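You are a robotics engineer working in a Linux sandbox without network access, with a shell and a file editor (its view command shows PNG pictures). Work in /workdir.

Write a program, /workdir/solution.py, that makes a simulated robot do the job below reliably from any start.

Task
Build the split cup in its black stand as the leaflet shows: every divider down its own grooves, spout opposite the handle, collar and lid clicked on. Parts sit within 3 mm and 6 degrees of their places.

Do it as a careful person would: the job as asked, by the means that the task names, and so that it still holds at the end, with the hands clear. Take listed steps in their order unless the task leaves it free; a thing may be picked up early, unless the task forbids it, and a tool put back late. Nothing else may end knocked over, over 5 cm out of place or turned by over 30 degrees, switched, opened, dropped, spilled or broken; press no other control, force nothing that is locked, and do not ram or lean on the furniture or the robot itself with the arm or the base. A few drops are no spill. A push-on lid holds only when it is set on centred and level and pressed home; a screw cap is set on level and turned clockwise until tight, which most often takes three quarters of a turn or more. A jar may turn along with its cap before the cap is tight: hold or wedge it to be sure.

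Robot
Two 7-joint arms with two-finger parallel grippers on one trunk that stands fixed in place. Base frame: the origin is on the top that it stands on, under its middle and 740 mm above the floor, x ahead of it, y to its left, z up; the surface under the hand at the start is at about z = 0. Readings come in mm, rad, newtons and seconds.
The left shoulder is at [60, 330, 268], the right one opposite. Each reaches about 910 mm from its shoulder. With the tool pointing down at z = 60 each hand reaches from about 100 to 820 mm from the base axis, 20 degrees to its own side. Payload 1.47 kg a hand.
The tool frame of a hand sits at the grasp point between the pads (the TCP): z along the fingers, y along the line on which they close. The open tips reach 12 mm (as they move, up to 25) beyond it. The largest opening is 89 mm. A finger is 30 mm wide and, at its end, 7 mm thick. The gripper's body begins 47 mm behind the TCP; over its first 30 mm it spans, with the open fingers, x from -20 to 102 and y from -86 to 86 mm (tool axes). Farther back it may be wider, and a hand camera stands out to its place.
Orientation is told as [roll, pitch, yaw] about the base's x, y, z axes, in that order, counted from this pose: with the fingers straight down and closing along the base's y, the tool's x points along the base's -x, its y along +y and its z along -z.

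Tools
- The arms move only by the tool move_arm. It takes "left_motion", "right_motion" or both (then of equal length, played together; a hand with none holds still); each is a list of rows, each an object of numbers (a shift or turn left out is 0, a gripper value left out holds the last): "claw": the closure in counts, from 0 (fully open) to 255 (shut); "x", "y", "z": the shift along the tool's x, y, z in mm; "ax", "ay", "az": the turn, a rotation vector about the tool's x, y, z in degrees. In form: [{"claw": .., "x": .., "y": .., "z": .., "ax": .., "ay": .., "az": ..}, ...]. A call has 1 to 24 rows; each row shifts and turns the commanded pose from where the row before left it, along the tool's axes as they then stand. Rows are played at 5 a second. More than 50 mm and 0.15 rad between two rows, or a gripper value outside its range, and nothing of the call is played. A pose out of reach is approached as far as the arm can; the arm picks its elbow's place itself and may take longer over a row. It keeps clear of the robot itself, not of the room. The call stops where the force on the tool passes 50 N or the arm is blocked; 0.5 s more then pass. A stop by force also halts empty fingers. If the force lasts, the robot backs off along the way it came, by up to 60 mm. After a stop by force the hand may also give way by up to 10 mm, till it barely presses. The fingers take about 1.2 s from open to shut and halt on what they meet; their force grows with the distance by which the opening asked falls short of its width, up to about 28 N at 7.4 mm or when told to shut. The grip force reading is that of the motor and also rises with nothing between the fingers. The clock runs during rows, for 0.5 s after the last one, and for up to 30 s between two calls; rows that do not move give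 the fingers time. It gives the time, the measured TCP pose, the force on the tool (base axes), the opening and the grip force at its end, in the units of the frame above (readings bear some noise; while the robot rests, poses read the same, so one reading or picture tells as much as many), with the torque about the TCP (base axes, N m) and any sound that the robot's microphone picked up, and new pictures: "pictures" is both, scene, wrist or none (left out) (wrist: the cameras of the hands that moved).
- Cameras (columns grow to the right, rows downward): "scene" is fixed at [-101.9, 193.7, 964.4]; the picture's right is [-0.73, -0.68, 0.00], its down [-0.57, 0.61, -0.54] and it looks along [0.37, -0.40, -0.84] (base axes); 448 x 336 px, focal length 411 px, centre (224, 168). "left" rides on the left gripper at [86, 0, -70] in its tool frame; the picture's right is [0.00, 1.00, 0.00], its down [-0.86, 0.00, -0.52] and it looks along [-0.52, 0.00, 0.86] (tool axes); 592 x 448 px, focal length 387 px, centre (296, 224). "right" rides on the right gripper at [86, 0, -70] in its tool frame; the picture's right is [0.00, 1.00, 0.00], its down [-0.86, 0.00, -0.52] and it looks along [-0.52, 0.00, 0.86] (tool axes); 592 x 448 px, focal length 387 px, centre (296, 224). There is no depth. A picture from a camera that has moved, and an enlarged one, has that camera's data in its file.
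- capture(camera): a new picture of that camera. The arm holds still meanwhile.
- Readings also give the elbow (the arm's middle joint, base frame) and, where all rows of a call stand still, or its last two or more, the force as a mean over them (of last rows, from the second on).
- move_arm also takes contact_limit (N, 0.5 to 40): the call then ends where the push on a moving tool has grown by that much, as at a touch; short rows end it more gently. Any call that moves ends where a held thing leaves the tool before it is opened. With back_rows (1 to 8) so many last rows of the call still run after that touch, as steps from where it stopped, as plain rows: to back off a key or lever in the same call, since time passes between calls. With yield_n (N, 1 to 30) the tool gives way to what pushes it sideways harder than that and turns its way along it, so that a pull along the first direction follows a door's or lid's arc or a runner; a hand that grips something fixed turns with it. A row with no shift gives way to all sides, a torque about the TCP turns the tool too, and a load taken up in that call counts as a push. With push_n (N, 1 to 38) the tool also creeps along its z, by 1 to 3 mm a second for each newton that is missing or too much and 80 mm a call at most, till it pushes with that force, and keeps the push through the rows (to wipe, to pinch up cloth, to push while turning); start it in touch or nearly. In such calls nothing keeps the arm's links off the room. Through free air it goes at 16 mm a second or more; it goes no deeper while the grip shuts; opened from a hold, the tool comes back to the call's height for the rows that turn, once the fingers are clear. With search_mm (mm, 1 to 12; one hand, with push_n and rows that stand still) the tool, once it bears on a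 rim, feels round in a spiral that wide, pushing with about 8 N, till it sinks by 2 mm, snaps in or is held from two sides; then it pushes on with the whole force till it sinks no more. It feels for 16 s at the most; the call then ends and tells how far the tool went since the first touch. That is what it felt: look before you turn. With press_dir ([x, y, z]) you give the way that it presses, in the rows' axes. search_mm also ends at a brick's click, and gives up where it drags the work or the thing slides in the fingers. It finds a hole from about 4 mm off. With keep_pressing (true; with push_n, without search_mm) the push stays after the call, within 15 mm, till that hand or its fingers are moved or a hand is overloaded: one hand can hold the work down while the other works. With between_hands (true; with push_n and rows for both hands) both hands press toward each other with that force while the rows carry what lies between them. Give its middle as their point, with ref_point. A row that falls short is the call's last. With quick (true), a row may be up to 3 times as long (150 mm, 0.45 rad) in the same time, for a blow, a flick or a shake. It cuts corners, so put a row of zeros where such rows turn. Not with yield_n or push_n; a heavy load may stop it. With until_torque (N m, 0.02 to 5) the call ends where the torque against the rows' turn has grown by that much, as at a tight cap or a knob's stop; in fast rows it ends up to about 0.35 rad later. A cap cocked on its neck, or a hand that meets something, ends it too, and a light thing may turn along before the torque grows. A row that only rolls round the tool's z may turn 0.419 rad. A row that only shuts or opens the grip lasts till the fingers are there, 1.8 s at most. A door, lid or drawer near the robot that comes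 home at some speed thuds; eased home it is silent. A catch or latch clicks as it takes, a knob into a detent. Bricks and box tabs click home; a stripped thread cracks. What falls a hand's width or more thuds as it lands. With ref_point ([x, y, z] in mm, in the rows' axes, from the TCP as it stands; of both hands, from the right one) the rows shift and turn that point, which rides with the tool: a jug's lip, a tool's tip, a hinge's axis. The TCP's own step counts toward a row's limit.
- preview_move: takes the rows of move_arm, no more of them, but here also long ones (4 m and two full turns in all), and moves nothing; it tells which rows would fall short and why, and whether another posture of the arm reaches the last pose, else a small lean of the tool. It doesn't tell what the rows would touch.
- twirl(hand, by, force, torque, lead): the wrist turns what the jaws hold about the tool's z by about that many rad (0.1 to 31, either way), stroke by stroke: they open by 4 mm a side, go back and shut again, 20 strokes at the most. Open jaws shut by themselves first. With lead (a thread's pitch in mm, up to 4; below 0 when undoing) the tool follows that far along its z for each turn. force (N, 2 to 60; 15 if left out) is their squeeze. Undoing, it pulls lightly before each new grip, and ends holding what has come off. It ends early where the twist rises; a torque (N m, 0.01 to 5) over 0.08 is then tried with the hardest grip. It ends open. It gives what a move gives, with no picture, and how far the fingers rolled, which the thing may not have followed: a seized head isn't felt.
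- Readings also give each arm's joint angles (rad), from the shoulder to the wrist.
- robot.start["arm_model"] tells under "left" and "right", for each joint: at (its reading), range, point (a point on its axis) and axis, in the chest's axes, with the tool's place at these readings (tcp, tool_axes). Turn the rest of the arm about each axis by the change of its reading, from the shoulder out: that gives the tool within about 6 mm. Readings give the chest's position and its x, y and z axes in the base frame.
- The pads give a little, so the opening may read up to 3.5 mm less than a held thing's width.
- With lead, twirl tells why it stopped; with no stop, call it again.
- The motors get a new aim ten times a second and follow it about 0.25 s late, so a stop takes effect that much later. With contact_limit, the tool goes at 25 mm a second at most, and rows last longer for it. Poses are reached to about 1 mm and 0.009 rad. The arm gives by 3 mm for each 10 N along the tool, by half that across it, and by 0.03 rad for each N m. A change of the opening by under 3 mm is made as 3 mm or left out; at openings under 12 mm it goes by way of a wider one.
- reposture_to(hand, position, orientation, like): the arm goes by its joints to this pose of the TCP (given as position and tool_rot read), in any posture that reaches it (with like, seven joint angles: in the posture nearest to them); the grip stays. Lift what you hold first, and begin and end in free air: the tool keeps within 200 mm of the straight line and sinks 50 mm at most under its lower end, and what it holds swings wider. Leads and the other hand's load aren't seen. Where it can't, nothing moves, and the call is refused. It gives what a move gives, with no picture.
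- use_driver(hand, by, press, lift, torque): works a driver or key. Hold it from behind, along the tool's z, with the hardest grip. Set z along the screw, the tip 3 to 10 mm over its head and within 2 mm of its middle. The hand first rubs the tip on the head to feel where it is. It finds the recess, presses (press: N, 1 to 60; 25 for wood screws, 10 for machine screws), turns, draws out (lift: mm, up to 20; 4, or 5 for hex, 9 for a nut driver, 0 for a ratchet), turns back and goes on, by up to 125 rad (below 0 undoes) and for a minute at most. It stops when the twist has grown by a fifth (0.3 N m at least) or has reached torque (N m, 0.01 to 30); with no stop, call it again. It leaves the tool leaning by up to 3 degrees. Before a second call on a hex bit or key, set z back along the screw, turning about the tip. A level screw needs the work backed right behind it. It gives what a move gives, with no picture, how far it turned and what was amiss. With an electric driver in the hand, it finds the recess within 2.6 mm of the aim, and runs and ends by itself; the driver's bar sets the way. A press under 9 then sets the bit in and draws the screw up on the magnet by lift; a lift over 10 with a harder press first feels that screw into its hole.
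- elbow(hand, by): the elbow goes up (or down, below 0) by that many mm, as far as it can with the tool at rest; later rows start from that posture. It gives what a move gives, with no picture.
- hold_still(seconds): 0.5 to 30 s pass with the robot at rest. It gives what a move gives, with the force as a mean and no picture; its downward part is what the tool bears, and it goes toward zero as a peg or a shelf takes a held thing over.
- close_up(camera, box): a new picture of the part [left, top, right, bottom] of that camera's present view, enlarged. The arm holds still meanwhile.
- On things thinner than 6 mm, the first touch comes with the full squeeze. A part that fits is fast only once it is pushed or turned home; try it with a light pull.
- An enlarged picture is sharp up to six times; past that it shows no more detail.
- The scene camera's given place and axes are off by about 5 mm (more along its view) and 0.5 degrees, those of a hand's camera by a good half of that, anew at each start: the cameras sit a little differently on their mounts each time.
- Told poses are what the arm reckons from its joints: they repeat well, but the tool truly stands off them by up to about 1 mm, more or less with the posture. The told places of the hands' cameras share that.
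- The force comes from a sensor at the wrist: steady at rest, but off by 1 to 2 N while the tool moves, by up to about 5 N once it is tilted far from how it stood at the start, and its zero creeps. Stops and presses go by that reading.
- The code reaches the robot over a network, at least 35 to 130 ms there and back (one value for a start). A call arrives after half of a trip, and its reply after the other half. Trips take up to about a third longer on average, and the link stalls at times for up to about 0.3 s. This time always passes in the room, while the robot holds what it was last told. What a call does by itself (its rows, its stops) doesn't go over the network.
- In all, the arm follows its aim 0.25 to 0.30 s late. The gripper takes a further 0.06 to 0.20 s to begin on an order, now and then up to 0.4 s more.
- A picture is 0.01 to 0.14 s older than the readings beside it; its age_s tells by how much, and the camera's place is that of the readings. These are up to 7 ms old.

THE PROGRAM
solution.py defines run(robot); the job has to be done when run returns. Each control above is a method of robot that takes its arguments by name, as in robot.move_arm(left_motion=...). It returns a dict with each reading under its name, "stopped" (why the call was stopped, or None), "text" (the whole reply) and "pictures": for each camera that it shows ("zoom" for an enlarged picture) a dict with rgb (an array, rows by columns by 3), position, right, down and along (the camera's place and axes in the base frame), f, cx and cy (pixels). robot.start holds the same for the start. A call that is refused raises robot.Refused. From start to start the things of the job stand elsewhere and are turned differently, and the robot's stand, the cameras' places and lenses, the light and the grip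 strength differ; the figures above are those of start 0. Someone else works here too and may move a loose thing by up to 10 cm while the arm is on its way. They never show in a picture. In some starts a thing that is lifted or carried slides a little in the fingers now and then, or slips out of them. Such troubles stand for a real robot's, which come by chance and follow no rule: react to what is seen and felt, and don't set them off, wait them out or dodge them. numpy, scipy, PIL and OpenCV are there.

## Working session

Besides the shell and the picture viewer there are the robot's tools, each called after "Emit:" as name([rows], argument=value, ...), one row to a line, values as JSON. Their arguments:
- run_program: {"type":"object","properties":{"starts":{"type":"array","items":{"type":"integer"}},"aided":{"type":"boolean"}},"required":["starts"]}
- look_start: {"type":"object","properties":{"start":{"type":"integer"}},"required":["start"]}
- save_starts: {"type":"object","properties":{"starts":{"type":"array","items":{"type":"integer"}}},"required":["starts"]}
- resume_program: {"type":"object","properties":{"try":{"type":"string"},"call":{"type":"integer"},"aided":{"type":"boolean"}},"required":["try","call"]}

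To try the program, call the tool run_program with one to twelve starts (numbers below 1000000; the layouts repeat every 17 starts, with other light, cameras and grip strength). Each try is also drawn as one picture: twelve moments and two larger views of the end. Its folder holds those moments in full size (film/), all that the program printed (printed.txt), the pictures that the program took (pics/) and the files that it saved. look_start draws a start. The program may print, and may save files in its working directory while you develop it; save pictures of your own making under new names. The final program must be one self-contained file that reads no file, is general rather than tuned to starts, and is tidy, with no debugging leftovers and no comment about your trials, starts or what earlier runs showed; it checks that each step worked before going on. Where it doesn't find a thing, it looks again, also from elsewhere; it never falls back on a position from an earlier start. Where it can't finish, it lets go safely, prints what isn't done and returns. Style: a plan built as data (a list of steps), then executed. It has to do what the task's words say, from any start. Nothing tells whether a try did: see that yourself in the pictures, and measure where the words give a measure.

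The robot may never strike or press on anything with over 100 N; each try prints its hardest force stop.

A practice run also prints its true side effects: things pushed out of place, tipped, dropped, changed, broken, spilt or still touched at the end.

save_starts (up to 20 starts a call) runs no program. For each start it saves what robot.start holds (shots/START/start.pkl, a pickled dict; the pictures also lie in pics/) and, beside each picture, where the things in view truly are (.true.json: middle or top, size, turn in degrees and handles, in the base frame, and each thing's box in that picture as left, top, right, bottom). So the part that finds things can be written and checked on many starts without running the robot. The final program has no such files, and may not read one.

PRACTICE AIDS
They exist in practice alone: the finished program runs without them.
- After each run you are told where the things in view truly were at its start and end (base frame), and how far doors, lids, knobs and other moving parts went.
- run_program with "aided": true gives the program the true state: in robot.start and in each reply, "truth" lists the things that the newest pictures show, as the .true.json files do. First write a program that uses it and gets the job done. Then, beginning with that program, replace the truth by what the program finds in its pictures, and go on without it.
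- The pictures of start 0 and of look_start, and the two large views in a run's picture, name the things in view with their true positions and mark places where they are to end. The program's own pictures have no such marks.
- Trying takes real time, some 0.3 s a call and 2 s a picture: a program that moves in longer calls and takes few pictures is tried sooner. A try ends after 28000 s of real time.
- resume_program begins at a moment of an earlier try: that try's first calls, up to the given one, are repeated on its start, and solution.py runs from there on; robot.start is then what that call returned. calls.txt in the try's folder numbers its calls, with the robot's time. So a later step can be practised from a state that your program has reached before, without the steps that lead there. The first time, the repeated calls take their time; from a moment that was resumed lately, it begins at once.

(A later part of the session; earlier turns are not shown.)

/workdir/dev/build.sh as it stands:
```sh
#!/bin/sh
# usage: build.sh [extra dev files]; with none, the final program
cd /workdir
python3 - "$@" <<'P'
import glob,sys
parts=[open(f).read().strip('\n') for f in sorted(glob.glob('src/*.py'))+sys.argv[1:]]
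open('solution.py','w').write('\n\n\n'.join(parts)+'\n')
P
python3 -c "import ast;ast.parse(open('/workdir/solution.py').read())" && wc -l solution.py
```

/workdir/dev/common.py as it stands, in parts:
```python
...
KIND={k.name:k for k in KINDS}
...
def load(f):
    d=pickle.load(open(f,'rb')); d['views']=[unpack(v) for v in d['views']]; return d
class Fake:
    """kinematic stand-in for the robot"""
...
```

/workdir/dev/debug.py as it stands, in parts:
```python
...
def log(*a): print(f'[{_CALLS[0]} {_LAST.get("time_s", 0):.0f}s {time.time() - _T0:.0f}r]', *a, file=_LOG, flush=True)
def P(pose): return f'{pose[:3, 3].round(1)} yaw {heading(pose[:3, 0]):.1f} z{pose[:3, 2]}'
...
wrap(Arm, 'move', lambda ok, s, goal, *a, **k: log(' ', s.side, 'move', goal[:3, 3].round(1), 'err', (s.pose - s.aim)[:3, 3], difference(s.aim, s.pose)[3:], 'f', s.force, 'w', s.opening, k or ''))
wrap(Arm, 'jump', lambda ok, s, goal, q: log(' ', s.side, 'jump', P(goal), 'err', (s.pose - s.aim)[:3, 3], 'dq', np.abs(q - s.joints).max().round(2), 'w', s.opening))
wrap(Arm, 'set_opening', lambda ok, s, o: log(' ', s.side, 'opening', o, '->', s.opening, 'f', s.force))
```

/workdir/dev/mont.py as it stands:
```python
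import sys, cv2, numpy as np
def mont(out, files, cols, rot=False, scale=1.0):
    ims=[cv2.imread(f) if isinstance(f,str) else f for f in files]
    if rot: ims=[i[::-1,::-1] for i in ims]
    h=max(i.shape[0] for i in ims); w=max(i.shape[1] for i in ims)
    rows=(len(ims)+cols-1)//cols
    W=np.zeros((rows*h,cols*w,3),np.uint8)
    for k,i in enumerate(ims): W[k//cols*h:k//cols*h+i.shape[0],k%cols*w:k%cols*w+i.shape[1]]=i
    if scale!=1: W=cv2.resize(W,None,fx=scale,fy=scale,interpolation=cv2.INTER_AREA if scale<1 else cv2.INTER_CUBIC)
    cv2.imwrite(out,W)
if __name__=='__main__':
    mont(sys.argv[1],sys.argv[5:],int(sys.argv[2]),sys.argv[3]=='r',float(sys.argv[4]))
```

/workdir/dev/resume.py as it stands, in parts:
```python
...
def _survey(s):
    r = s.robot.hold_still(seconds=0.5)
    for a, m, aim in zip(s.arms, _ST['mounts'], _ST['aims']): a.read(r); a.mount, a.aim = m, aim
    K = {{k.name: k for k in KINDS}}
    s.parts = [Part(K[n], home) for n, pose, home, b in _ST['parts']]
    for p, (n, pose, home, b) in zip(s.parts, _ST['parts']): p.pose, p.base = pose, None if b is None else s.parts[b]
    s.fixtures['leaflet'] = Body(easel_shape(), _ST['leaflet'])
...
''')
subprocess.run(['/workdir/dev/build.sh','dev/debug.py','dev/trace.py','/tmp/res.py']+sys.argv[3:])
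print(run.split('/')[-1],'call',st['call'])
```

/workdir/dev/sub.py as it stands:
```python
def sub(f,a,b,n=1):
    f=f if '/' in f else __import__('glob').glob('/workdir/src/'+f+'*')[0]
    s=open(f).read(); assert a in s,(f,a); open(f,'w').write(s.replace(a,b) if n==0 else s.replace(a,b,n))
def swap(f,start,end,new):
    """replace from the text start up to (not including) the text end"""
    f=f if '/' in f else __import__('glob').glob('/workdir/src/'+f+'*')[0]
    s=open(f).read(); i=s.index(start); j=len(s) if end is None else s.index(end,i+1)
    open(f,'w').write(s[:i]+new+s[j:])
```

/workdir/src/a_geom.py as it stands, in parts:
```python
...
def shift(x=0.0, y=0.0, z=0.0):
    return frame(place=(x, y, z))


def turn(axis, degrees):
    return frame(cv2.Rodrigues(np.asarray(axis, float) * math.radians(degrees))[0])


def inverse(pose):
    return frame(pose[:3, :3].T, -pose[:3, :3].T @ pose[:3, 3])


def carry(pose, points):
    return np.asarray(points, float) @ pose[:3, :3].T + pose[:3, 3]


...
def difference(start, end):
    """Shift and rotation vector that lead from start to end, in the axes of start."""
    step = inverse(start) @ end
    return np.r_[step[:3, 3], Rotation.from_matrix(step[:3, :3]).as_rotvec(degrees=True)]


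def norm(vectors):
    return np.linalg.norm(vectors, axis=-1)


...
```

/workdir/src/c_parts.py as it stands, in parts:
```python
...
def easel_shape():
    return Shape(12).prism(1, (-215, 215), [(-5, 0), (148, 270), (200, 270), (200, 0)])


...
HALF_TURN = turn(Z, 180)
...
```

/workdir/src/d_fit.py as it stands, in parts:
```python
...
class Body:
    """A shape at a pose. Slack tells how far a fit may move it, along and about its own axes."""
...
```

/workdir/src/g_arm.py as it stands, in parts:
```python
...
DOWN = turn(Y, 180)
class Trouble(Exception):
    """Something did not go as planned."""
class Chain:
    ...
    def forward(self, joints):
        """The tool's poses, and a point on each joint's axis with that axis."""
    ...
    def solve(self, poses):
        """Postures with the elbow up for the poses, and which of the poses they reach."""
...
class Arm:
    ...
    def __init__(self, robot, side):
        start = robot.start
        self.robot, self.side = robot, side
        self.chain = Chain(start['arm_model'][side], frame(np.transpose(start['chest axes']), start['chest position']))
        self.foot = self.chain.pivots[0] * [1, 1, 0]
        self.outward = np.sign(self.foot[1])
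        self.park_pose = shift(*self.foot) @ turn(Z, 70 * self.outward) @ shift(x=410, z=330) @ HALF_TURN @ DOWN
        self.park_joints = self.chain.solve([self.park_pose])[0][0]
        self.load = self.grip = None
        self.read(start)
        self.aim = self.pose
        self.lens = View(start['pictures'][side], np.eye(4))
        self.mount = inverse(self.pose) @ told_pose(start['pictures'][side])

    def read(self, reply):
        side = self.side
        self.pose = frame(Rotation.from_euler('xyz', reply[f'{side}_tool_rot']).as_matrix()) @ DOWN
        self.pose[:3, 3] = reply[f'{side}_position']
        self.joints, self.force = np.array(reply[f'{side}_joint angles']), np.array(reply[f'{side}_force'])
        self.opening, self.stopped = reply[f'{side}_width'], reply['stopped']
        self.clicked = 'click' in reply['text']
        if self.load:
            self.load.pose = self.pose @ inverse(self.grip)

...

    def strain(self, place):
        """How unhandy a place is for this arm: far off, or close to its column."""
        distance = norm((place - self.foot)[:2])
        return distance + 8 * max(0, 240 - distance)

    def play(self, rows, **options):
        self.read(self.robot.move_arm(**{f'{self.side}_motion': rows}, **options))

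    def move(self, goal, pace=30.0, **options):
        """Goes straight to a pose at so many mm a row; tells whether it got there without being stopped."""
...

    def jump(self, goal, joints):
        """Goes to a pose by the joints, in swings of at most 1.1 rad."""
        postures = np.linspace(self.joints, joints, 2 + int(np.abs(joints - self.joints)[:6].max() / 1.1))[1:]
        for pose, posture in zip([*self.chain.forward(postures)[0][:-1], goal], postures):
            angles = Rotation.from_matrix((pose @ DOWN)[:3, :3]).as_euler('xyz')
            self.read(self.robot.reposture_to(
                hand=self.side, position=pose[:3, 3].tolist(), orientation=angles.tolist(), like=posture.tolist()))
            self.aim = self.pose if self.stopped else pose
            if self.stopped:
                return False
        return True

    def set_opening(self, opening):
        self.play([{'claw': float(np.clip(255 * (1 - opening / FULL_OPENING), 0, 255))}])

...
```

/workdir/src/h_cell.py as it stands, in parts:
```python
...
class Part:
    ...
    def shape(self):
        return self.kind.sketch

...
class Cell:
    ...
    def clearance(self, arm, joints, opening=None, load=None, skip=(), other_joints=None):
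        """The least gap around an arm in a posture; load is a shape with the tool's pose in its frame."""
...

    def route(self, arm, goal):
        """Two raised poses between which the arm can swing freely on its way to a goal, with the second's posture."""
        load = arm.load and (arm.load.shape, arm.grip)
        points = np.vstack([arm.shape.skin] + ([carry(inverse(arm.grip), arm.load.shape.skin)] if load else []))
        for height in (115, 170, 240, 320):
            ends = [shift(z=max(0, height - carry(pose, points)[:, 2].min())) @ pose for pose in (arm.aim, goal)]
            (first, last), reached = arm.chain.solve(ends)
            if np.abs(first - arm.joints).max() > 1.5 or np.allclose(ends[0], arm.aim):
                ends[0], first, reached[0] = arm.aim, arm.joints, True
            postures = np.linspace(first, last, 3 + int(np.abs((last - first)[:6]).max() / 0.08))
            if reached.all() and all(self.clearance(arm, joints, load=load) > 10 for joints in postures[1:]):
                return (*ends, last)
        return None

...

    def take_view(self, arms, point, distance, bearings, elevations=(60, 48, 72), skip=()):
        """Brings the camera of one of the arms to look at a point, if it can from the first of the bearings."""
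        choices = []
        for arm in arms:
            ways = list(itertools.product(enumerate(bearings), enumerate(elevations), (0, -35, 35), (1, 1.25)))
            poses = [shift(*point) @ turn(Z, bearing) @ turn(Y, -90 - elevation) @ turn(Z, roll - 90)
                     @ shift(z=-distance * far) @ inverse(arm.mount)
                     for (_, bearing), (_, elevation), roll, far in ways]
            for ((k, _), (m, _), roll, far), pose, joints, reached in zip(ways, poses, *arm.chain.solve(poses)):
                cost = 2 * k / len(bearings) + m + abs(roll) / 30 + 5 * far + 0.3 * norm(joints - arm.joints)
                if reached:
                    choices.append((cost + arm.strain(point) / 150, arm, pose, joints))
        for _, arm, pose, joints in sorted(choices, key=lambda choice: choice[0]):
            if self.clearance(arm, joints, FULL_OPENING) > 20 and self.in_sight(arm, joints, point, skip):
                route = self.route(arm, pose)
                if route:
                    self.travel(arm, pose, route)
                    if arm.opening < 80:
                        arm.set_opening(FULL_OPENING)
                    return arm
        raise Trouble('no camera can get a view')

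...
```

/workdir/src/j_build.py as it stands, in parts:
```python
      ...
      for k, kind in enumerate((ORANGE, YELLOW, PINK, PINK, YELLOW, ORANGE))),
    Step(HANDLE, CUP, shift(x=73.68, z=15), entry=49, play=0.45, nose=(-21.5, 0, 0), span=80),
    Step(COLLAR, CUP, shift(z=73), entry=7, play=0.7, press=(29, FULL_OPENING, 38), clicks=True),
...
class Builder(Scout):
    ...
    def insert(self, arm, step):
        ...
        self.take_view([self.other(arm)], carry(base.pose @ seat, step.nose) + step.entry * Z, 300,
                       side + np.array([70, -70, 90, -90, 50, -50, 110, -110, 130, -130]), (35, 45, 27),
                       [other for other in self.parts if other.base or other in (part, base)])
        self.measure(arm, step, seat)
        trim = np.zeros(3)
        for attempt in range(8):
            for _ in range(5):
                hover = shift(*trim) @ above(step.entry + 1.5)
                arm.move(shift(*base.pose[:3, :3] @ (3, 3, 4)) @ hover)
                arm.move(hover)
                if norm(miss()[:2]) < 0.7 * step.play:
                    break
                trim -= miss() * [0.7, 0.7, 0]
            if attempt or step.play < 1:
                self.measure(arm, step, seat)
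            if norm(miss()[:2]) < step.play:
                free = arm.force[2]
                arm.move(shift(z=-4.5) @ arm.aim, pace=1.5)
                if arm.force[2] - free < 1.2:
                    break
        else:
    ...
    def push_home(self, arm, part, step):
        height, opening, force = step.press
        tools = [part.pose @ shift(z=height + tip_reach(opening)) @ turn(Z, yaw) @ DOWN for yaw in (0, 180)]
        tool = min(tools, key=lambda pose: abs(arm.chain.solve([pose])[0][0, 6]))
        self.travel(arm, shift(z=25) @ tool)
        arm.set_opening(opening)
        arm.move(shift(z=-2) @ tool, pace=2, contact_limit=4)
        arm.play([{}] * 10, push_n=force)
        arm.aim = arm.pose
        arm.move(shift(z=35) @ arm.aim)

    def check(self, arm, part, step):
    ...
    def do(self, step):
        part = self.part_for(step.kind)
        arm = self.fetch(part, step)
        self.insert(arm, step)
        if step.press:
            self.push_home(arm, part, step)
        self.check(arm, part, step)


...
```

```bash
cd /workdir && grep -n "STEP" runs/013_start15/log.txt; sed -n '/STEP 7/,$p' runs/013_start15/log.txt | cut -c1-260; ls runs/013_start15 | head -80
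```

```text
1:[237 377s 123r] =========== STEP 7 handle
76:[320 465s 208r] =========== STEP 8 collar
112:[357 522s 256r] =========== STEP 9 comb
[237 377s 123r] =========== STEP 7 handle
[237 377s 123r] GRASP handle right builds True cost 0 [ 329.7 -332.8   53. ] yaw 33.9 z[ 0. -0. -1.]
[240 384s 126r]   left jump [200.  715.3 330. ] yaw 70.0 z[-0. -0. -1.] err [ 0.1 -0.5  0.7] dq 0.04 w 16.8
[241 386s 128r]   right jump [ 366.1 -334.7  174. ] yaw -1.4 z[ 0.02  0.   -1.  ] err [ 0.49 -0.05 -0.05] dq 0.01 w 22.4
[242 388s 129r]   right opening 88.8 -> 88.8 f [ 0.2 -0.1  0.3]
[243 388s 130r] sight handle [-0.05  0.48  0.12  0.06 -0.12  0.07] [0.94] d001_sight_handle.pkl
[244 390s 131r]   right opening 36 -> 35.6 f [ 0.3 -0.1  0.3]
[245 392s 131r]   right jump [ 329.1 -332.5  138.7] yaw 33.9 z[ 0.01 -0.   -1.  ] err [ 0.22  0.28 -0.38] dq 0.01 w 35.6
[246 394s 132r]   right move [ 329.1 -332.5  103.1] err [-0.28  0.08  0.38] [ 0.09  0.09 -0.19] f [0.3 0.  0.3] w 35.6 {'contact_limit': 8}
[247 394s 133r] sight handle [-0.07  0.18  0.5   0.05  0.06  0.08] [0.95 0.84] d002_sight_handle.pkl
[248 395s 134r]   right move [ 329.1 -332.4   85.6] err [0.28 0.   0.08] [ 0.04  0.15 -0.11] f [ 0.1 -0.1  0.6] w 35.6 {'contact_limit': 5}
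[249 397s 135r]   right move [ 329.3 -332.5   53.6] err [ 0.15 -0.04  0.18] [ 0.04  0.15 -0.11] f [0.1 0.  0.2] w 35.6 {'contact_limit': 5}
[250 399s 136r]   right opening 0 -> 14.5 f [0.1 0.1 0.2]
[251 401s 137r]   right move [ 329.3 -332.5   88.6] err [-0.15 -0.04  0.58] [ 0.04  0.15 -0.11] f [0.1 0.  0. ] w 14.5 {'pace': 8}
[252 402s 139r]   right move [ 329.3 -332.5  169.1] err [-0.45  0.16  0.04] [ 0.04  0.15 -0.11] f [ 0.6 -0.3  0.3] w 14.5 
[253 404s 141r]   right jump [ 437.6 -208.2  169.1] yaw 1.2 z[ 0.01 -0.   -1.  ] err [ 0.51  0.29 -0.04] dq 0.02 w 14.5
[254 405s 142r]   right move [ 437.6 -208.2  150.9] err [ 0.31  0.19 -0.27] [ 0.17 -0.07  0.15] f [0.3 0.  0.1] w 14.5 {'contact_limit': 8}
[256 411s 147r]   left jump [455.2 -75.3 218.5] yaw 71.3 z[-0.13 -0.38 -0.91] err [-0.09  1.35  0.47] dq 0.02 w 16.8
[257 414s 149r]   left opening 88.8 -> 88.4 f [-0.7 -0.5  0.6]
[259 414s 150r] pair d003_pair_handle.pkl part [ 0.16 -0.11  0.36 -0.32  0.27  0.12] [0.73 0.96] base [ 0.91  0.81 -0.68  0.07 -0.13  0.82] [0.79 0.93] rel [73.6  -1.58 84.61 -0.21  0.47 -0.84]
[260 415s 151r]   right move [ 440.8 -203.4  135.6] err [ 0.14  0.23 -0.45] [-0.04  0.04 -0.13] f [-0.1  0.1  0.3] w 13.9 
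[261 416s 152r]   right move [ 437.9 -206.5  131.5] err [-0.09 -0.27  0.06] [-0.04  0.04 -0.02] f [ 0.  -0.1  0.1] w 13.9 
[262 417s 153r]   right move [ 440.8 -203.2  135.6] err [ 0.31 -0.2  -0.35] [-0.04  0.04 -0.13] f [-0.1  0.  -0.1] w 13.9 
[263 418s 154r]   right move [ 437.9 -206.3  131.5] err [-0.02  0.3  -0.24] [-0.04  0.04 -0.02] f [0.1 0.1 0.2] w 13.9 
[264 418s 155r]   right move [ 440.7 -203.5  135.6] err [ 0.15 -0.06 -0.15] [-0.04  0.04 -0.13] f [ 0.1 -0.1 -0.1] w 13.9 
[265 419s 156r]   right move [ 437.9 -206.6  131.5] err [ 0.82  0.24 -0.34] [-0.04  0.04 -0.13] f [0.3 0.  0. ] w 13.9 
[266 420s 156r]   right move [ 440.1 -203.6  135.6] err [0.25 0.26 0.05] [-0.04  0.04 -0.02] f [0.  0.1 0. ] w 13.9 
[267 421s 157r]   right move [ 437.3 -206.7  131.5] err [ 0.83 -0.14  0.06] [-0.04  0.04 -0.13] f [0.1 0.  0. ] w 13.9 
[268 422s 158r]   right move [ 440.  -203.3  135.6] err [ 0.43 -0.   -0.15] [-0.04  0.04 -0.13] f [0.2 0.  0.1] w 13.9 
[269 423s 159r]   right move [ 437.1 -206.4  131.5] err [1.01 0.2  0.26] [-0.04  0.04 -0.13] f [0.2 0.1 0.1] w 13.9 
[271 423s 160r] pair d004_pair_handle.pkl part [ 0.04 -0.04  0.1  -0.02  0.13 -0.21] [0.76 0.95] base [ 0.06 -0.45  0.07 -0.03  0.02 -0.77] [0.82 0.91] rel [74.18  1.64 65.82 -0.03  0.07  0.69]
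[272 424s 161r]   right move [ 439.8 -204.9  135.5] err [ 0.31  0.53 -0.4 ] [-0.03 -0.07 -0.17] f [ 0.2  0.  -0.1] w 13.9 
[273 425s 162r]   right move [ 436.9 -208.   131.5] err [ 0.63 -0.    0.61] [-0.03 -0.07 -0.11] f [0.5 0.  0. ] w 13.9 
[274 426s 163r]   right move [ 440.1 -204.8  135.5] err [-0.07  0.05 -0.2 ] [-0.03 -0.07 -0.17] f [0.3 0.1 0. ] w 13.9 
[275 427s 164r]   right move [ 437.2 -207.9  131.5] err [ 0.44  0.21 -0.39] [-0.03 -0.07 -0.11] f [ 0.3 -0.1  0.1] w 13.9 
[276 428s 164r]   right move [ 440.3 -205.   135.5] err [ 0.01  0.07 -0.3 ] [-0.03 -0.07 -0.17] f [0.2 0.  0. ] w 13.9 
[277 428s 165r]   right move [ 437.4 -208.   131.5] err [ 0.23  0.04 -0.99] [-0.03 -0.18 -0.23] f [0.2 0.2 0.2] w 13.9 
[278 429s 166r]   right move [ 440.6 -204.8  135.5] err [ 0.52  0.15 -1.  ] [-0.03 -0.07 -0.23] f [0.2 0.2 0. ] w 13.9 
[279 430s 167r]   right move [ 437.7 -207.9  131.5] err [ 0.93 -0.29 -0.39] [-0.03 -0.07 -0.11] f [0.2 0.  0.1] w 13.9 
[280 431s 167r]   right move [ 440.1 -204.6  135.5] err [ 0.2   0.52 -0.1 ] [-0.03 -0.07 -0.23] f [ 0.3 -0.1  0. ] w 13.9 
[281 432s 168r]   right move [ 437.2 -207.7  131.5] err [ 0.52  0.29 -0.19] [-0.03 -0.07 -0.11] f [0.3 0.  0.1] w 13.9 
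[283 432s 169r] pair d005_pair_handle.pkl part [ 0.15 -0.12  0.16 -0.21  0.07  0.15] [0.73 0.94] base [-0.32  0.29  0.22  0.01  0.05 -0.04] [0.86 0.89] rel [74.16  0.16 65.33 -0.25  0.09  0.3 ]
[284 434s 171r]   right move [ 437.2 -207.7  127. ] err [1.82 0.49 2.31] [-0.03 -0.24 -0.23] f [-0.4 -0.7  6.1] w 13.9 {'pace': 1.5}
[285 434s 172r]   right move [ 439.8 -204.8  135.5] err [ 0.92  0.35 -0.59] [-0.25  0.03  0.1 ] f [0.1 0.2 0. ] w 13.9 
[286 435s 173r]   right move [ 436.9 -207.9  131.5] err [ 0.24  0.71 -0.68] [-0.26  0.03  0.21] f [0.3 0.2 0. ] w 13.9 
[287 436s 173r]   right move [ 440.  -205.2  135.5] err [ 0.45  0.6  -0.59] [-0.25  0.03  0.1 ] f [0.2 0.  0. ] w 13.9 
[288 437s 174r]   right move [ 437.  -208.3  131.5] err [ 0.87  0.16 -0.88] [-0.26  0.03  0.21] f [0.2 0.2 0. ] w 13.9 
[289 438s 175r]   right move [ 439.6 -204.9  135.5] err [ 1.13  0.23 -0.49] [-0.25  0.03  0.1 ] f [0.1 0.2 0.2] w 13.9 
[290 439s 175r]   right move [ 436.6 -208.   131.5] err [ 1.25  0.49 -0.18] [-0.26  0.03  0.21] f [0.2 0.1 0.1] w 13.9 
[291 440s 176r]   right move [ 439.2 -205.1  135.5] err [ 1.02  0.27 -0.09] [-0.25  0.03  0.1 ] f [0.1 0.1 0.2] w 13.9 
[292 440s 177r]   right move [ 436.3 -208.1  131.5] err [ 0.54  0.33 -0.18] [-0.26  0.03  0.21] f [0.2 0.1 0.3] w 13.9 
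[293 441s 178r]   right move [ 439.6 -205.   135.5] err [ 1.24  0.51 -0.99] [-0.25  0.03  0.1 ] f [0.1 0.1 0.2] w 13.9 
[294 442s 178r]   right move [ 436.6 -208.1  131.5] err [ 0.36  0.37 -0.48] [-0.26  0.03  0.21] f [ 0.1  0.2 -0.1] w 13.9 
[296 442s 180r] pair d006_pair_handle.pkl part [ 0.07  0.1   0.04  0.21 -0.16  0.01] [0.75 0.94] base [-0.15 -0.21 -0.19 -0.03 -0.06 -0.1 ] [0.8  0.91] rel [73.85  0.32 65.16 -0.01 -0.13 -0.11]
[297 444s 181r]   right move [ 436.6 -208.1  127. ] err [2.46 1.17 2.62] [-0.14 -0.08  0.21] f [-0.5 -0.4  6. ] w 13.9 {'pace': 1.5}
[298 445s 182r]   right move [ 439.7 -205.2  135.3] err [ 1.03  0.63 -0.24] [ 0.04  0.13 -0.01] f [0.2 0.1 0. ] w 13.9 
[299 446s 183r]   right move [ 436.7 -208.3  131.3] err [ 1.15  0.49 -0.12] [0.04 0.13 0.11] f [0.2 0.1 0.2] w 13.9 
[300 446s 184r]   right move [ 439.1 -205.5  135.3] err [1.08 0.48 0.16] [ 0.04  0.13 -0.01] f [0.2 0.1 0.1] w 13.9 
[301 447s 185r]   right move [ 436.2 -208.5  131.3] err [ 0.6   0.54 -0.32] [0.04 0.13 0.11] f [0.3 0.2 0.2] w 13.9 
[302 448s 185r]   right move [ 439.3 -205.6  135.3] err [ 1.06  0.69 -0.54] [ 0.04  0.13 -0.01] f [ 0.  -0.1  0.4] w 13.9 
[303 449s 186r]   right move [ 436.4 -208.6  131.3] err [ 0.88  0.25 -0.22] [0.04 0.13 0.11] f [0.3 0.3 0.3] w 13.9 
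[305 449s 187r] pair d007_pair_handle.pkl part [-0.12 -0.04 -0.13 -0.03 -0.07  0.08] [0.75 0.95] base [ 0.45  0.03  0.09  0.02 -0.02  0.07] [0.8  0.91] rel [73.59 -0.48 65.02 -0.   -0.18 -0.1 ]
[306 450s 188r]   right move [ 439.9 -205.5  135.6] err [ 1.45  0.96 -0.28] [-0.    0.18 -0.01] f [0.3 0.1 0.1] w 13.9 
[307 451s 189r]   right move [ 437.  -208.5  131.6] err [ 0.57  0.62 -0.57] [-0.    0.19  0.1 ] f [0.5 0.1 0.3] w 13.9 
[309 451s 190r] pair d008_pair_handle.pkl part [ 0.06 -0.04  0.06 -0.14  0.16 -0.08] [0.78 0.95] base [-0.09  0.09 -0.1   0.02  0.07  0.06] [0.81 0.92] rel [73.97 -0.17 65.17 -0.16 -0.1  -0.24]
[310 453s 192r]   right move [ 437.  -208.5  127.1] err [2.47 1.12 2.43] [0.05 0.07 0.1 ] f [-0.5 -0.5  5.8] w 13.9 {'pace': 1.5}
[311 454s 193r]   right move [ 439.7 -205.4  135.3] err [ 1.66  0.99 -0.64] [-0.16  0.1   0.12] f [0.3 0.3 0.2] w 13.9 
[312 455s 194r]   right move [ 436.8 -208.5  131.3] err [ 0.78  0.65 -0.12] [-0.16  0.1   0.24] f [0.1 0.1 0.1] w 13.9 
[314 455s 195r] pair d009_pair_handle.pkl part [-0.01  0.02  0.03  0.14 -0.03 -0.01] [0.74 0.94] base [ 0.12  0.24  0.07 -0.01 -0.   -0.12] [0.83 0.94] rel [73.84 -0.15 65.32 -0.01 -0.13 -0.13]
[315 457s 197r]   right move [ 436.8 -208.5  126.8] err [ 1.28  0.75 -0.72] [-0.16 -0.02  0.12] f [-0.5  0.1  0. ] w 13.9 {'pace': 1.5}
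[316 462s 205r]     move_arm stopped: stopped in row 24 (right hand): the force on the tool changed by as much as {}
[316 462s 205r]   right move [ 436.8 -208.5   80.6] err [ 1.18  1.15 -0.  ] [-0.16 -0.02  0.12] f [-1.2 -0.1  1.1] w 13.9 {'pace': 2, 'contact_limit': 5}
[317 464s 207r]   right opening 27.9 -> 28.4 f [0.2 0.1 0.4]
[318 465s 207r]   right move [ 436.3 -208.8  118.7] err [2.07 0.97 0.4 ] [-0.22 -0.01  0.24] f [0.2 0.1 0.3] w 28.4 
[320 465s 208r] pair d010_pair_handle.pkl part [-1.03  0.67  1.64  0.13  1.45 -0.41] [0.88 0.89] base [-0.36  0.31 -0.76  0.05  0.05  0.  ] [0.81 0.93] rel [72.99  0.37 17.46  0.07  1.4  -0.42]
[320 465s 208r] =========== STEP 8 collar
[320 465s 208r] GRASP collar right builds True cost 0 [ 255.8 -492.5   45.6] yaw -34.3 z[ 0. -0. -1.]
[322 471s 211r]   left jump [200.  715.3 330. ] yaw 70.0 z[-0. -0. -1.] err [ 1.3 -0.1 -0.2] dq 0.05 w 88.4
[323 472s 212r]   right move [ 436.3 -208.8  139.3] err [2.27 1.07 0.55] [-0.21 -0.02  0.12] f [0.4 0.1 0.5] w 28.4 
[324 474s 213r]   right jump [ 274.1 -546.4  173.4] yaw 0.4 z[ 0.02  0.   -1.  ] err [-0.5  -0.14  0.04] dq 0.03 w 28.4
[325 476s 214r]   right opening 88.8 -> 88.4 f [0.2 0.2 0.5]
[326 476s 214r] sight collar [ 0.23  0.12  0.15 -0.02 -0.08 -0.1 ] [0.89] d011_sight_collar.pkl
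[327 478s 215r]   right opening 29.3 -> 29.0 f [0.3 0.  0.6]
[328 479s 216r]   right jump [ 255.6 -492.3  139.1] yaw -34.4 z[ 0. -0. -1.] err [-0.06  0.46 -0.38] dq 0.01 w 28.7
[329 482s 217r]   right move [ 255.6 -492.3   95.8] err [-0.36  0.46 -0.47] [ 0.08 -0.07 -0.19] f [0.3 0.1 0.3] w 28.7 {'contact_limit': 8}
[330 482s 218r] sight collar [ 0.04  0.07 -0.01 -0.02  0.01  0.14] [0.89 0.93] d012_sight_collar.pkl
[331 483s 218r]   right move [ 255.4 -492.2   77.8] err [ 0.17  0.28 -0.06] [ 0.07 -0.09 -0.05] f [0.3 0.2 0.4] w 28.7 {'contact_limit': 5}
[332 485s 219r]   right move [ 255.6 -492.2   45.8] err [ 0.03 -0.05 -0.06] [ 0.07 -0.09 -0.05] f [0.2 0.2 0.3] w 28.7 {'contact_limit': 5}
[333 487s 220r]   right opening 0 -> 7.6 f [0.4 0.1 0.4]
[334 488s 222r]   right move [ 255.6 -492.2   80.8] err [ 0.23  0.45 -0.26] [ 0.07 -0.09 -0.05] f [ 0.2  0.1 -0.2] w 7.6 {'pace': 8}
[335 490s 223r]   right move [ 255.6 -492.2  152.4] err [-0.17  0.75  0.06] [ 0.07 -0.09  0.07] f [ 0.2  0.1 -0.5] w 7.6 
[336 494s 226r]   right jump [ 393.2 -242.6  152.4] yaw -133.9 z[ 0.  0. -1.] err [-0.32  0.15  0.1 ] dq 0.03 w 7.6
[337 494s 227r]   right move [ 393.2 -242.6  148.1] err [-0.02  0.15  0.44] [ 0.15 -0.25  0.07] f [ 0.3 -0.1  0. ] w 7.6 {'contact_limit': 8}
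[340 502s 233r]   left jump [ 229.5 -152.2  233.1] yaw 156.2 z[ 0.37 -0.16 -0.91] err [1.55 0.8  0.14] dq 0.2 w 88.4
[342 502s 235r] pair d013_pair_collar.pkl part [-0.05 -0.09 -0.07 -0.03 -0.01 -0.15] [0.92 0.9 ] base [-0.37 -0.13  1.29 -0.17  0.29 -0.1 ] [0.9  0.83] rel [ 0.14 -0.01 98.95  0.22 -0.58 -0.12]
[343 503s 236r]   right move [ 396.4 -239.3  134.8] err [ 0.07  0.28 -0.02] [-0.03  0.18  0.11] f [ 0.3  0.1 -0.1] w 7.6 
[344 504s 237r]   right move [ 393.5 -242.3  130.8] err [ 0.13 -0.36 -0.03] [-0.03  0.18  0.11] f [ 0.4  0.  -0.1] w 7.6 
[346 504s 238r] pair d014_pair_collar.pkl part [ 0.02 -0.05  0.06 -0.02 -0.06  0.09] [0.92 0.91] base [-0.32 -0.42 -0.35 -0.06  0.13 -0.04] [0.87 0.78] rel [ 0.25 -0.11 81.91 -0.07 -0.04  0.02]
[347 506s 239r]   right move [ 393.5 -242.3  126.3] err [ 0.13 -0.16 -0.13] [-0.03  0.18  0.11] f [ 0.3  0.1 -0.2] w 7.6 {'pace': 1.5}
[348 507s 242r]     move_arm stopped: stopped in row 3 (right hand): the force on the tool changed by as much as  {}
[348 507s 242r]   right move [ 393.5 -242.3  121. ] err [ 0.53  0.14 -0.  ] [-0.03  0.18  0.11] f [0.  0.  0.9] w 7.6 {'pace': 2, 'contact_limit': 5}
[349 508s 243r]   right opening 21.6 -> 21.4 f [0.3 0.  0.2]
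[350 509s 244r]   right move [ 393.5 -242.3  158.1] err [ 0.32 -0.19 -0.4 ] [-0.03  0.07  0.11] f [0.5 0.  0. ] w 21.4 
[351 513s 245r]   right jump [ 358.5 -208.9  150.4] yaw 0.9 z[-0. -0. -1.] err [ 0.04 -0.12  0.  ] dq 0.01 w 21.4
[352 515s 246r]   right opening 88.8 -> 88.8 f [0.3 0.  0.1]
[353 518s 249r]     move_arm stopped: stopped in row 14 (right hand): the force on the tool changed by as much as {}
[353 518s 249r]   right move [ 358.5 -208.9  123.4] err [ 0.54  0.28 -0.  ] [-0.08  0.08  0.15] f [ 0.2 -0.2  1.3] w 88.8 {'pace': 2, 'contact_limit': 4}
[354 521s 253r]     move_arm stopped: None {'heard': 'snap'}
[354 521s 253r]   push {'push_n': 38} [ 359.6 -207.8  126.2] [-17.5  -3.3  39.9] False
[355 522s 254r]   right move [ 359.6 -207.8  161.2] err [ -1.5  -1.1 -17. ] [-0.11 -0.    0.11] f [0.4 0.1 0.2] w 88.8 
[357 522s 256r] pair d015_pair_collar.pkl part [ 0.36  0.53  0.2   0.09 -0.45 -0.44] [0.96 0.9 ] base [ 0.6   0.72  0.12  0.14 -0.1   0.05] [0.79 0.66] rel [-0.11 -0.01 73.08 -0.04 -0.34 -0.49]
[357 522s 256r] =========== STEP 9 comb
[357 522s 256r] GRASP comb right builds True cost 20 [ 222.8 -453.5   59.6] yaw -84.6 z[-0.03  0.34 -0.94]
[357 522s 256r] Traceback (most recent call last):
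  File "solution.py", line 1412, in run
    try: _run(Spy(robot))
         ~~~~^^^^^^^^^^^^
  File "solution.py", line 1322, in run
    builder.do(step)
    ~~~~~~~~~~^^^^^^
  File "solution.py", line 1431, in <lambda>
    Builder.do = lambda s, step: _do2(s, step) if PLAN.index(step) >= _ST['step'] else None
                                 ~~~~^^^^^^^^^
  File "solution.py", line 1408, in _d
    return _do(s, step)
  File "solution.py", line 1311, in do
    arm = self.fetch(part, step)
  File "solution.py", line 1202, in fetch
    self.park(self.other(arm))
    ~~~~~~~~~^^^^^^^^^^^^^^^^^
  File "solution.py", line 1004, in park
    self.travel(arm, arm.park_pose)
    ~~~~~~~~~~~^^^^^^^^^^^^^^^^^^^^
  File "solution.py", line 996, in travel
    raise Trouble(f'the {arm.side} arm finds no free way')
<run_path>.Trouble: the left arm finds no free way

calls.txt
d001_sight_handle.pkl
d002_sight_handle.pkl
d003_pair_handle.pkl
d004_pair_handle.pkl
d005_pair_handle.pkl
d006_pair_handle.pkl
d007_pair_handle.pkl
d008_pair_handle.pkl
d009_pair_handle.pkl
d010_pair_handle.pkl
d011_sight_collar.pkl
d012_sight_collar.pkl
d013_pair_collar.pkl
d014_pair_collar.pkl
d015_pair_collar.pkl
film
film.png
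log.txt
pics
printed.txt
solution.py
state07.pkl
state08.pkl
state09.pkl
```

View /workdir/start0/pics/000_scene.png

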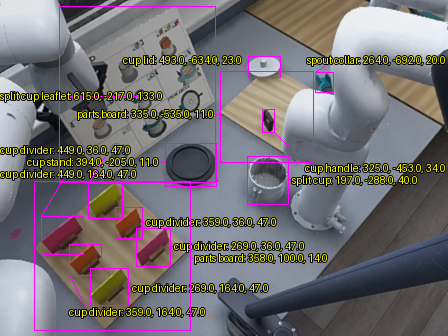

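```bash
cd /workdir && cat >> dev/common.py <<'E'
def restore(run,step):
    st=pickle.load(open(glob.glob(R+run+'*')[0]+f'/state{step:02d}.pkl','rb')) if not os.path.isdir(R+run) else pickle.load(open(f'{R}{run}/state{step:02d}.pkl','rb'))
    f=Fake(0); f.start=st['start']; s=Builder(f)
    for a,m,aim in zip(s.arms,st['mounts'],st['aims']): a.mount,a.aim,a.pose=m,aim,aim; a.joints=a.chain.solve([aim])[0][0]
    s.parts=[Part(KIND[n],home) for n,pose,home,b in st['parts']]
    for p,(n,pose,home,b) in zip(s.parts,st['parts']): p.pose,p.base=pose,None if b is None else s.parts[b]
    s.fixtures['leaflet']=Body(easel_shape(),st['leaflet']); return s
E
cat > /tmp/t.py <<'E'
exec(open('/workdir/dev/common.py').read())
s=restore('013_start15',9)
a=s.arms[0]
print(a.joints, s.arms[1].joints)
t=time.time(); print(s.clearance(a,a.joints)); print(time.time()-t)
t=time.time(); print(s.clearance(a,a.joints)); print(time.time()-t)
for q in np.linspace(a.joints,a.park_joints,20): print(a.chain.forward(q[None])[0][0][:3,3],round(s.clearance(a,q)))
print(a.chain.low,a.chain.high)
E
python3 /tmp/t.py; tail -5 runs/013_start15/calls.txt | cut -c1-300
```

```text
[ 1.34 -0.03  0.01  2.15 -0.46  0.81 -1.93] [ 0.39 -0.41  0.    2.65 -0.    0.91  0.38]
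45.089918996443146
0.014721393585205078
45.089918996443146
0.002556324005126953
[ 229.45 -152.2   233.06] 45
[ 291.42 -121.12  238.12] 20
[347.72 -82.24 243.12] -10
[397.43 -36.58 248.08] 25
[439.78  14.74 253.  ] 47
[474.21  70.53 257.9 ] 127
[500.33 129.57 262.78] 115
[517.95 190.62 267.66] 151
[527.05 252.47 272.55] 158
[527.81 313.93 277.46] 175
[520.53 373.89 282.4 ] 193
[505.68 431.33 287.39] 200
[483.82 485.34 292.42] 214
[455.65 535.1  297.52] 236
[421.94 579.93 302.7 ] 255
[383.49 619.27 307.95] 257
[341.19 652.71 313.31] 257
[295.92 679.95 318.76] 256
[248.56 700.82 324.32] 256
[200.  715.3 330. ] 256
[-2.99 -1.96 -2.99  0.01 -2.99 -1.6  -2.99] [2.99 2.   2.99 3.1  2.99 3.05 2.99]
353 518.1 s move_arm
354 520.8 s move_arm
355 521.9 s move_arm
356 522.0 s close_up
357 522.1 s close_up
```

```bash
cd /workdir && cat > /tmp/e.py <<'E'
exec(open('/workdir/dev/sub.py').read())
sub('g_',"""        self.clicked = 'click' in reply['text']
""","""        self.clicked |= any(sound in str(reply.get('heard')) for sound in ('snap', 'click'))
""")
sub('g_',"""        self.park_pose = shift(*self.foot) @ turn(Z, 70 * self.outward) @ shift(x=410, z=330) @ HALF_TURN @ DOWN
        self.park_joints = self.chain.solve([self.park_pose])[0][0]
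        self.load = self.grip = None
""","""        self.park_pose = self.aloft(70, 410, 330)
        self.park_joints = self.chain.solve([self.park_pose])[0][0]
        waypoints, reached = self.chain.solve([self.aloft(bearing, *place) for bearing in range(30, -91, -30)
                                               for place in ((280, 300), (400, 450), (600, 350))])
        self.waypoints = waypoints[reached]
        self.load = self.grip = None
        self.clicked = False
""")
sub('g_',"""    def read(self, reply):""","""    def aloft(self, bearing, radius, height):
        return shift(*self.foot) @ turn(Z, bearing * self.outward) @ shift(x=radius, z=height) @ HALF_TURN @ DOWN

    def read(self, reply):""")
swap('g_',"    def jump(self","    def set_opening",'''    def jump(self, joints):
        """Goes to a posture, in swings of at most 1.1 rad."""
        postures = np.linspace(self.joints, joints, 2 + int(np.abs(joints - self.joints)[:6].max() / 1.1))[1:]
        for pose, posture in zip(self.chain.forward(postures)[0], postures):
            angles = Rotation.from_matrix((pose @ DOWN)[:3, :3]).as_euler('xyz')
            self.read(self.robot.reposture_to(
                hand=self.side, position=pose[:3, 3].tolist(), orientation=angles.tolist(), like=posture.tolist()))
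            self.aim = self.pose if self.stopped else pose
            if self.stopped:
                return False
        return True

''')
swap('h_',"    def route(self","    def take_view",'''    def free_between(self, arm, postures, **options):
        return all(self.clearance(arm, joints, **options) > 10 for a, b in zip(postures, postures[1:])
                   for joints in np.linspace(b, a, 2 + int(np.abs((b - a) / JOINT_STEPS).max()), endpoint=False))

    def route(self, arm, goal):
        """A pose over the hand, and the postures by which the arm swings from there to over a goal; or None."""
        load = arm.load and (arm.load.shape, arm.grip)
        points = np.vstack([arm.shape.skin] + ([carry(inverse(arm.grip), arm.load.shape.skin)] if load else []))
        levels = []
        for height in (115, 170, 240, 320):
            ends = [shift(z=max(0, height - carry(pose, points)[:, 2].min())) @ pose for pose in (arm.aim, goal)]
            (first, last), reached = arm.chain.solve(ends)
            if np.abs(first - arm.joints).max() > 1.5 or np.allclose(ends[0], arm.aim):
                ends[0], first, reached[0] = arm.aim, arm.joints, True
            if reached.all():
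                levels.append((ends[0], first, last))
        for via, (start, first, last) in itertools.product([[], *arm.waypoints[:, None]], levels):
            if self.free_between(arm, [first, *via, last], load=load):
                return start, [*via, last]
        return None

    def travel(self, arm, goal, route=None):
        """Takes a hand up, across and down to a pose."""
        route = route or self.route(arm, goal)
        if route is None:
            raise Trouble(f'the {arm.side} arm finds no free way')
        start, postures = route
        if not ((arm.is_at(start) or arm.move(start)) and all(map(arm.jump, postures))
                and (arm.is_at(goal) or arm.move(goal, contact_limit=8))):
            raise Trouble(f'the {arm.side} arm was stopped on its way')

    def park(self, arm):
        if not arm.is_at(arm.park_pose):
            route, other = self.route(arm, arm.park_pose), self.other(arm)
            if route is None:
                self.travel(other, other.park_pose)
            self.travel(arm, arm.park_pose, route)

''')
sub('h_',"MAST = ","JOINT_STEPS = np.array([0.08] * 6 + [0.25])\nMAST = ")
sub('g_',"    def strain(self","""    def is_at(self, pose):
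        return norm(difference(self.aim, pose)) < 1

    def strain(self""")
sub('j_',"shift(x=73.68, z=15), entry=49","shift(x=73.5, z=18), entry=46")
sub('j_',"""                arm.move(shift(*base.pose[:3, :3] @ (3, 3, 4)) @ hover)
                arm.move(hover)
""","""                for way in ((3, 3, 8), (0, 0, 4), (0, 0, 0)):
                    arm.move(shift(*way) @ hover)
""")
sub('j_',"[0.7, 0.7, 0]","[0.6, 0.6, 0]")
sub('j_',"""        arm.play([{}] * 10, push_n=force)
        arm.aim = arm.pose
        arm.move(shift(z=35) @ arm.aim)
""","""        for share in (0.4, 0.6, 0.8, 1, 1):
            if not arm.clicked:
                arm.play([{}] * 8, push_n=share * force)
        arm.move(shift(z=45) @ arm.aim)
        arm.aim = arm.pose
""")
sub('j_',"""        self.insert(arm, step)
        if step.press""","""        arm.clicked = False
        self.insert(arm, step)
        if step.press""")
sub('dev/debug.py',"lambda ok, s, goal, q: log(' ', s.side, 'jump', P(goal)","lambda ok, s, q: log(' ', s.side, 'jump', P(s.aim)")
sub('dev/resume.py',"a.mount, a.aim = m, aim","a.mount, a.aim = m, (aim if norm(difference(aim, a.pose)) < 4 else a.pose)")
E
python3 /tmp/e.py && python3 dev/resume.py 013_start15 9
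```

```text
1455 solution.py
013_start15 call 357
```

Emit:
resume_program(try="013_start15", call=357, aided=true)

```text
start 15: the program ran to its end; ended at 637 s after 88 calls; force stops 0; side effects: none; picture: runs/014_start15/film.png
truly, at the start (base frame, mm): cup stand middle [357.0, -208.0, 11.0], turned -25.0 degrees; split cup middle [376.0, -456.0, 49.0], turned -50.0 degrees; cup divider middle [431.0, 161.0, 47.0], turned -90.0 degrees; cup divider middle [252.0, 32.0, 47.0], turned -90.0 degrees; cup divider middle [251.0, 160.0, 47.0], turned -90.0 degrees; cup divider middle [432.0, 33.0, 47.0], turned -90.0 degrees; cup divider middle [342.0, 32.0, 47.0], turned -90.0 degrees; cup divider middle [341.0, 160.0, 47.0], turned -90.0 degrees; cup handle middle [324.0, -335.0, 25.0], turned 34.0 degrees; spout comb middle [221.0, -446.0, 26.0], turned 5.0 degrees; spout collar middle [231.0, -549.0, 24.0], turned 101.0 degrees; cup lid middle [430.0, -622.0, 25.0], turned 61.0 degrees; parts board middle [340.0, 96.0, 14.0], turned -90.0 degrees; split cup leaflet middle [618.0, -216.0, 133.0], turned -92.0 degrees; parts board middle [338.0, -527.0, 11.0], turned -85.0 degrees
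truly, at the end (base frame, mm): cup stand middle [357.0, -208.0, 11.0], turned -25.0 degrees; split cup middle [362.0, -210.0, 52.0], turned 1.0 degrees; cup divider middle [359.0, -214.0, 54.0], turned 1.0 degrees; cup divider middle [359.0, -202.0, 54.0], turned 1.0 degrees; cup divider middle [359.0, -227.0, 54.0], turned 1.0 degrees; cup divider middle [359.0, -190.0, 54.0], turned 1.0 degrees; cup divider middle [359.0, -177.0, 54.0], turned 1.0 degrees; cup divider middle [360.0, -240.0, 54.0], turned 1.0 degrees; cup handle middle [432.0, -207.0, 55.0], turned 1.0 degrees; spout comb middle [285.0, -209.0, 112.0], turned -179.0 degrees; spout collar middle [340.0, -209.0, 100.0], turned 1.0 degrees; cup lid middle [358.0, -208.0, 124.0], turned 121.0 degrees; parts board middle [338.0, -527.0, 11.0], turned -85.0 degrees
```

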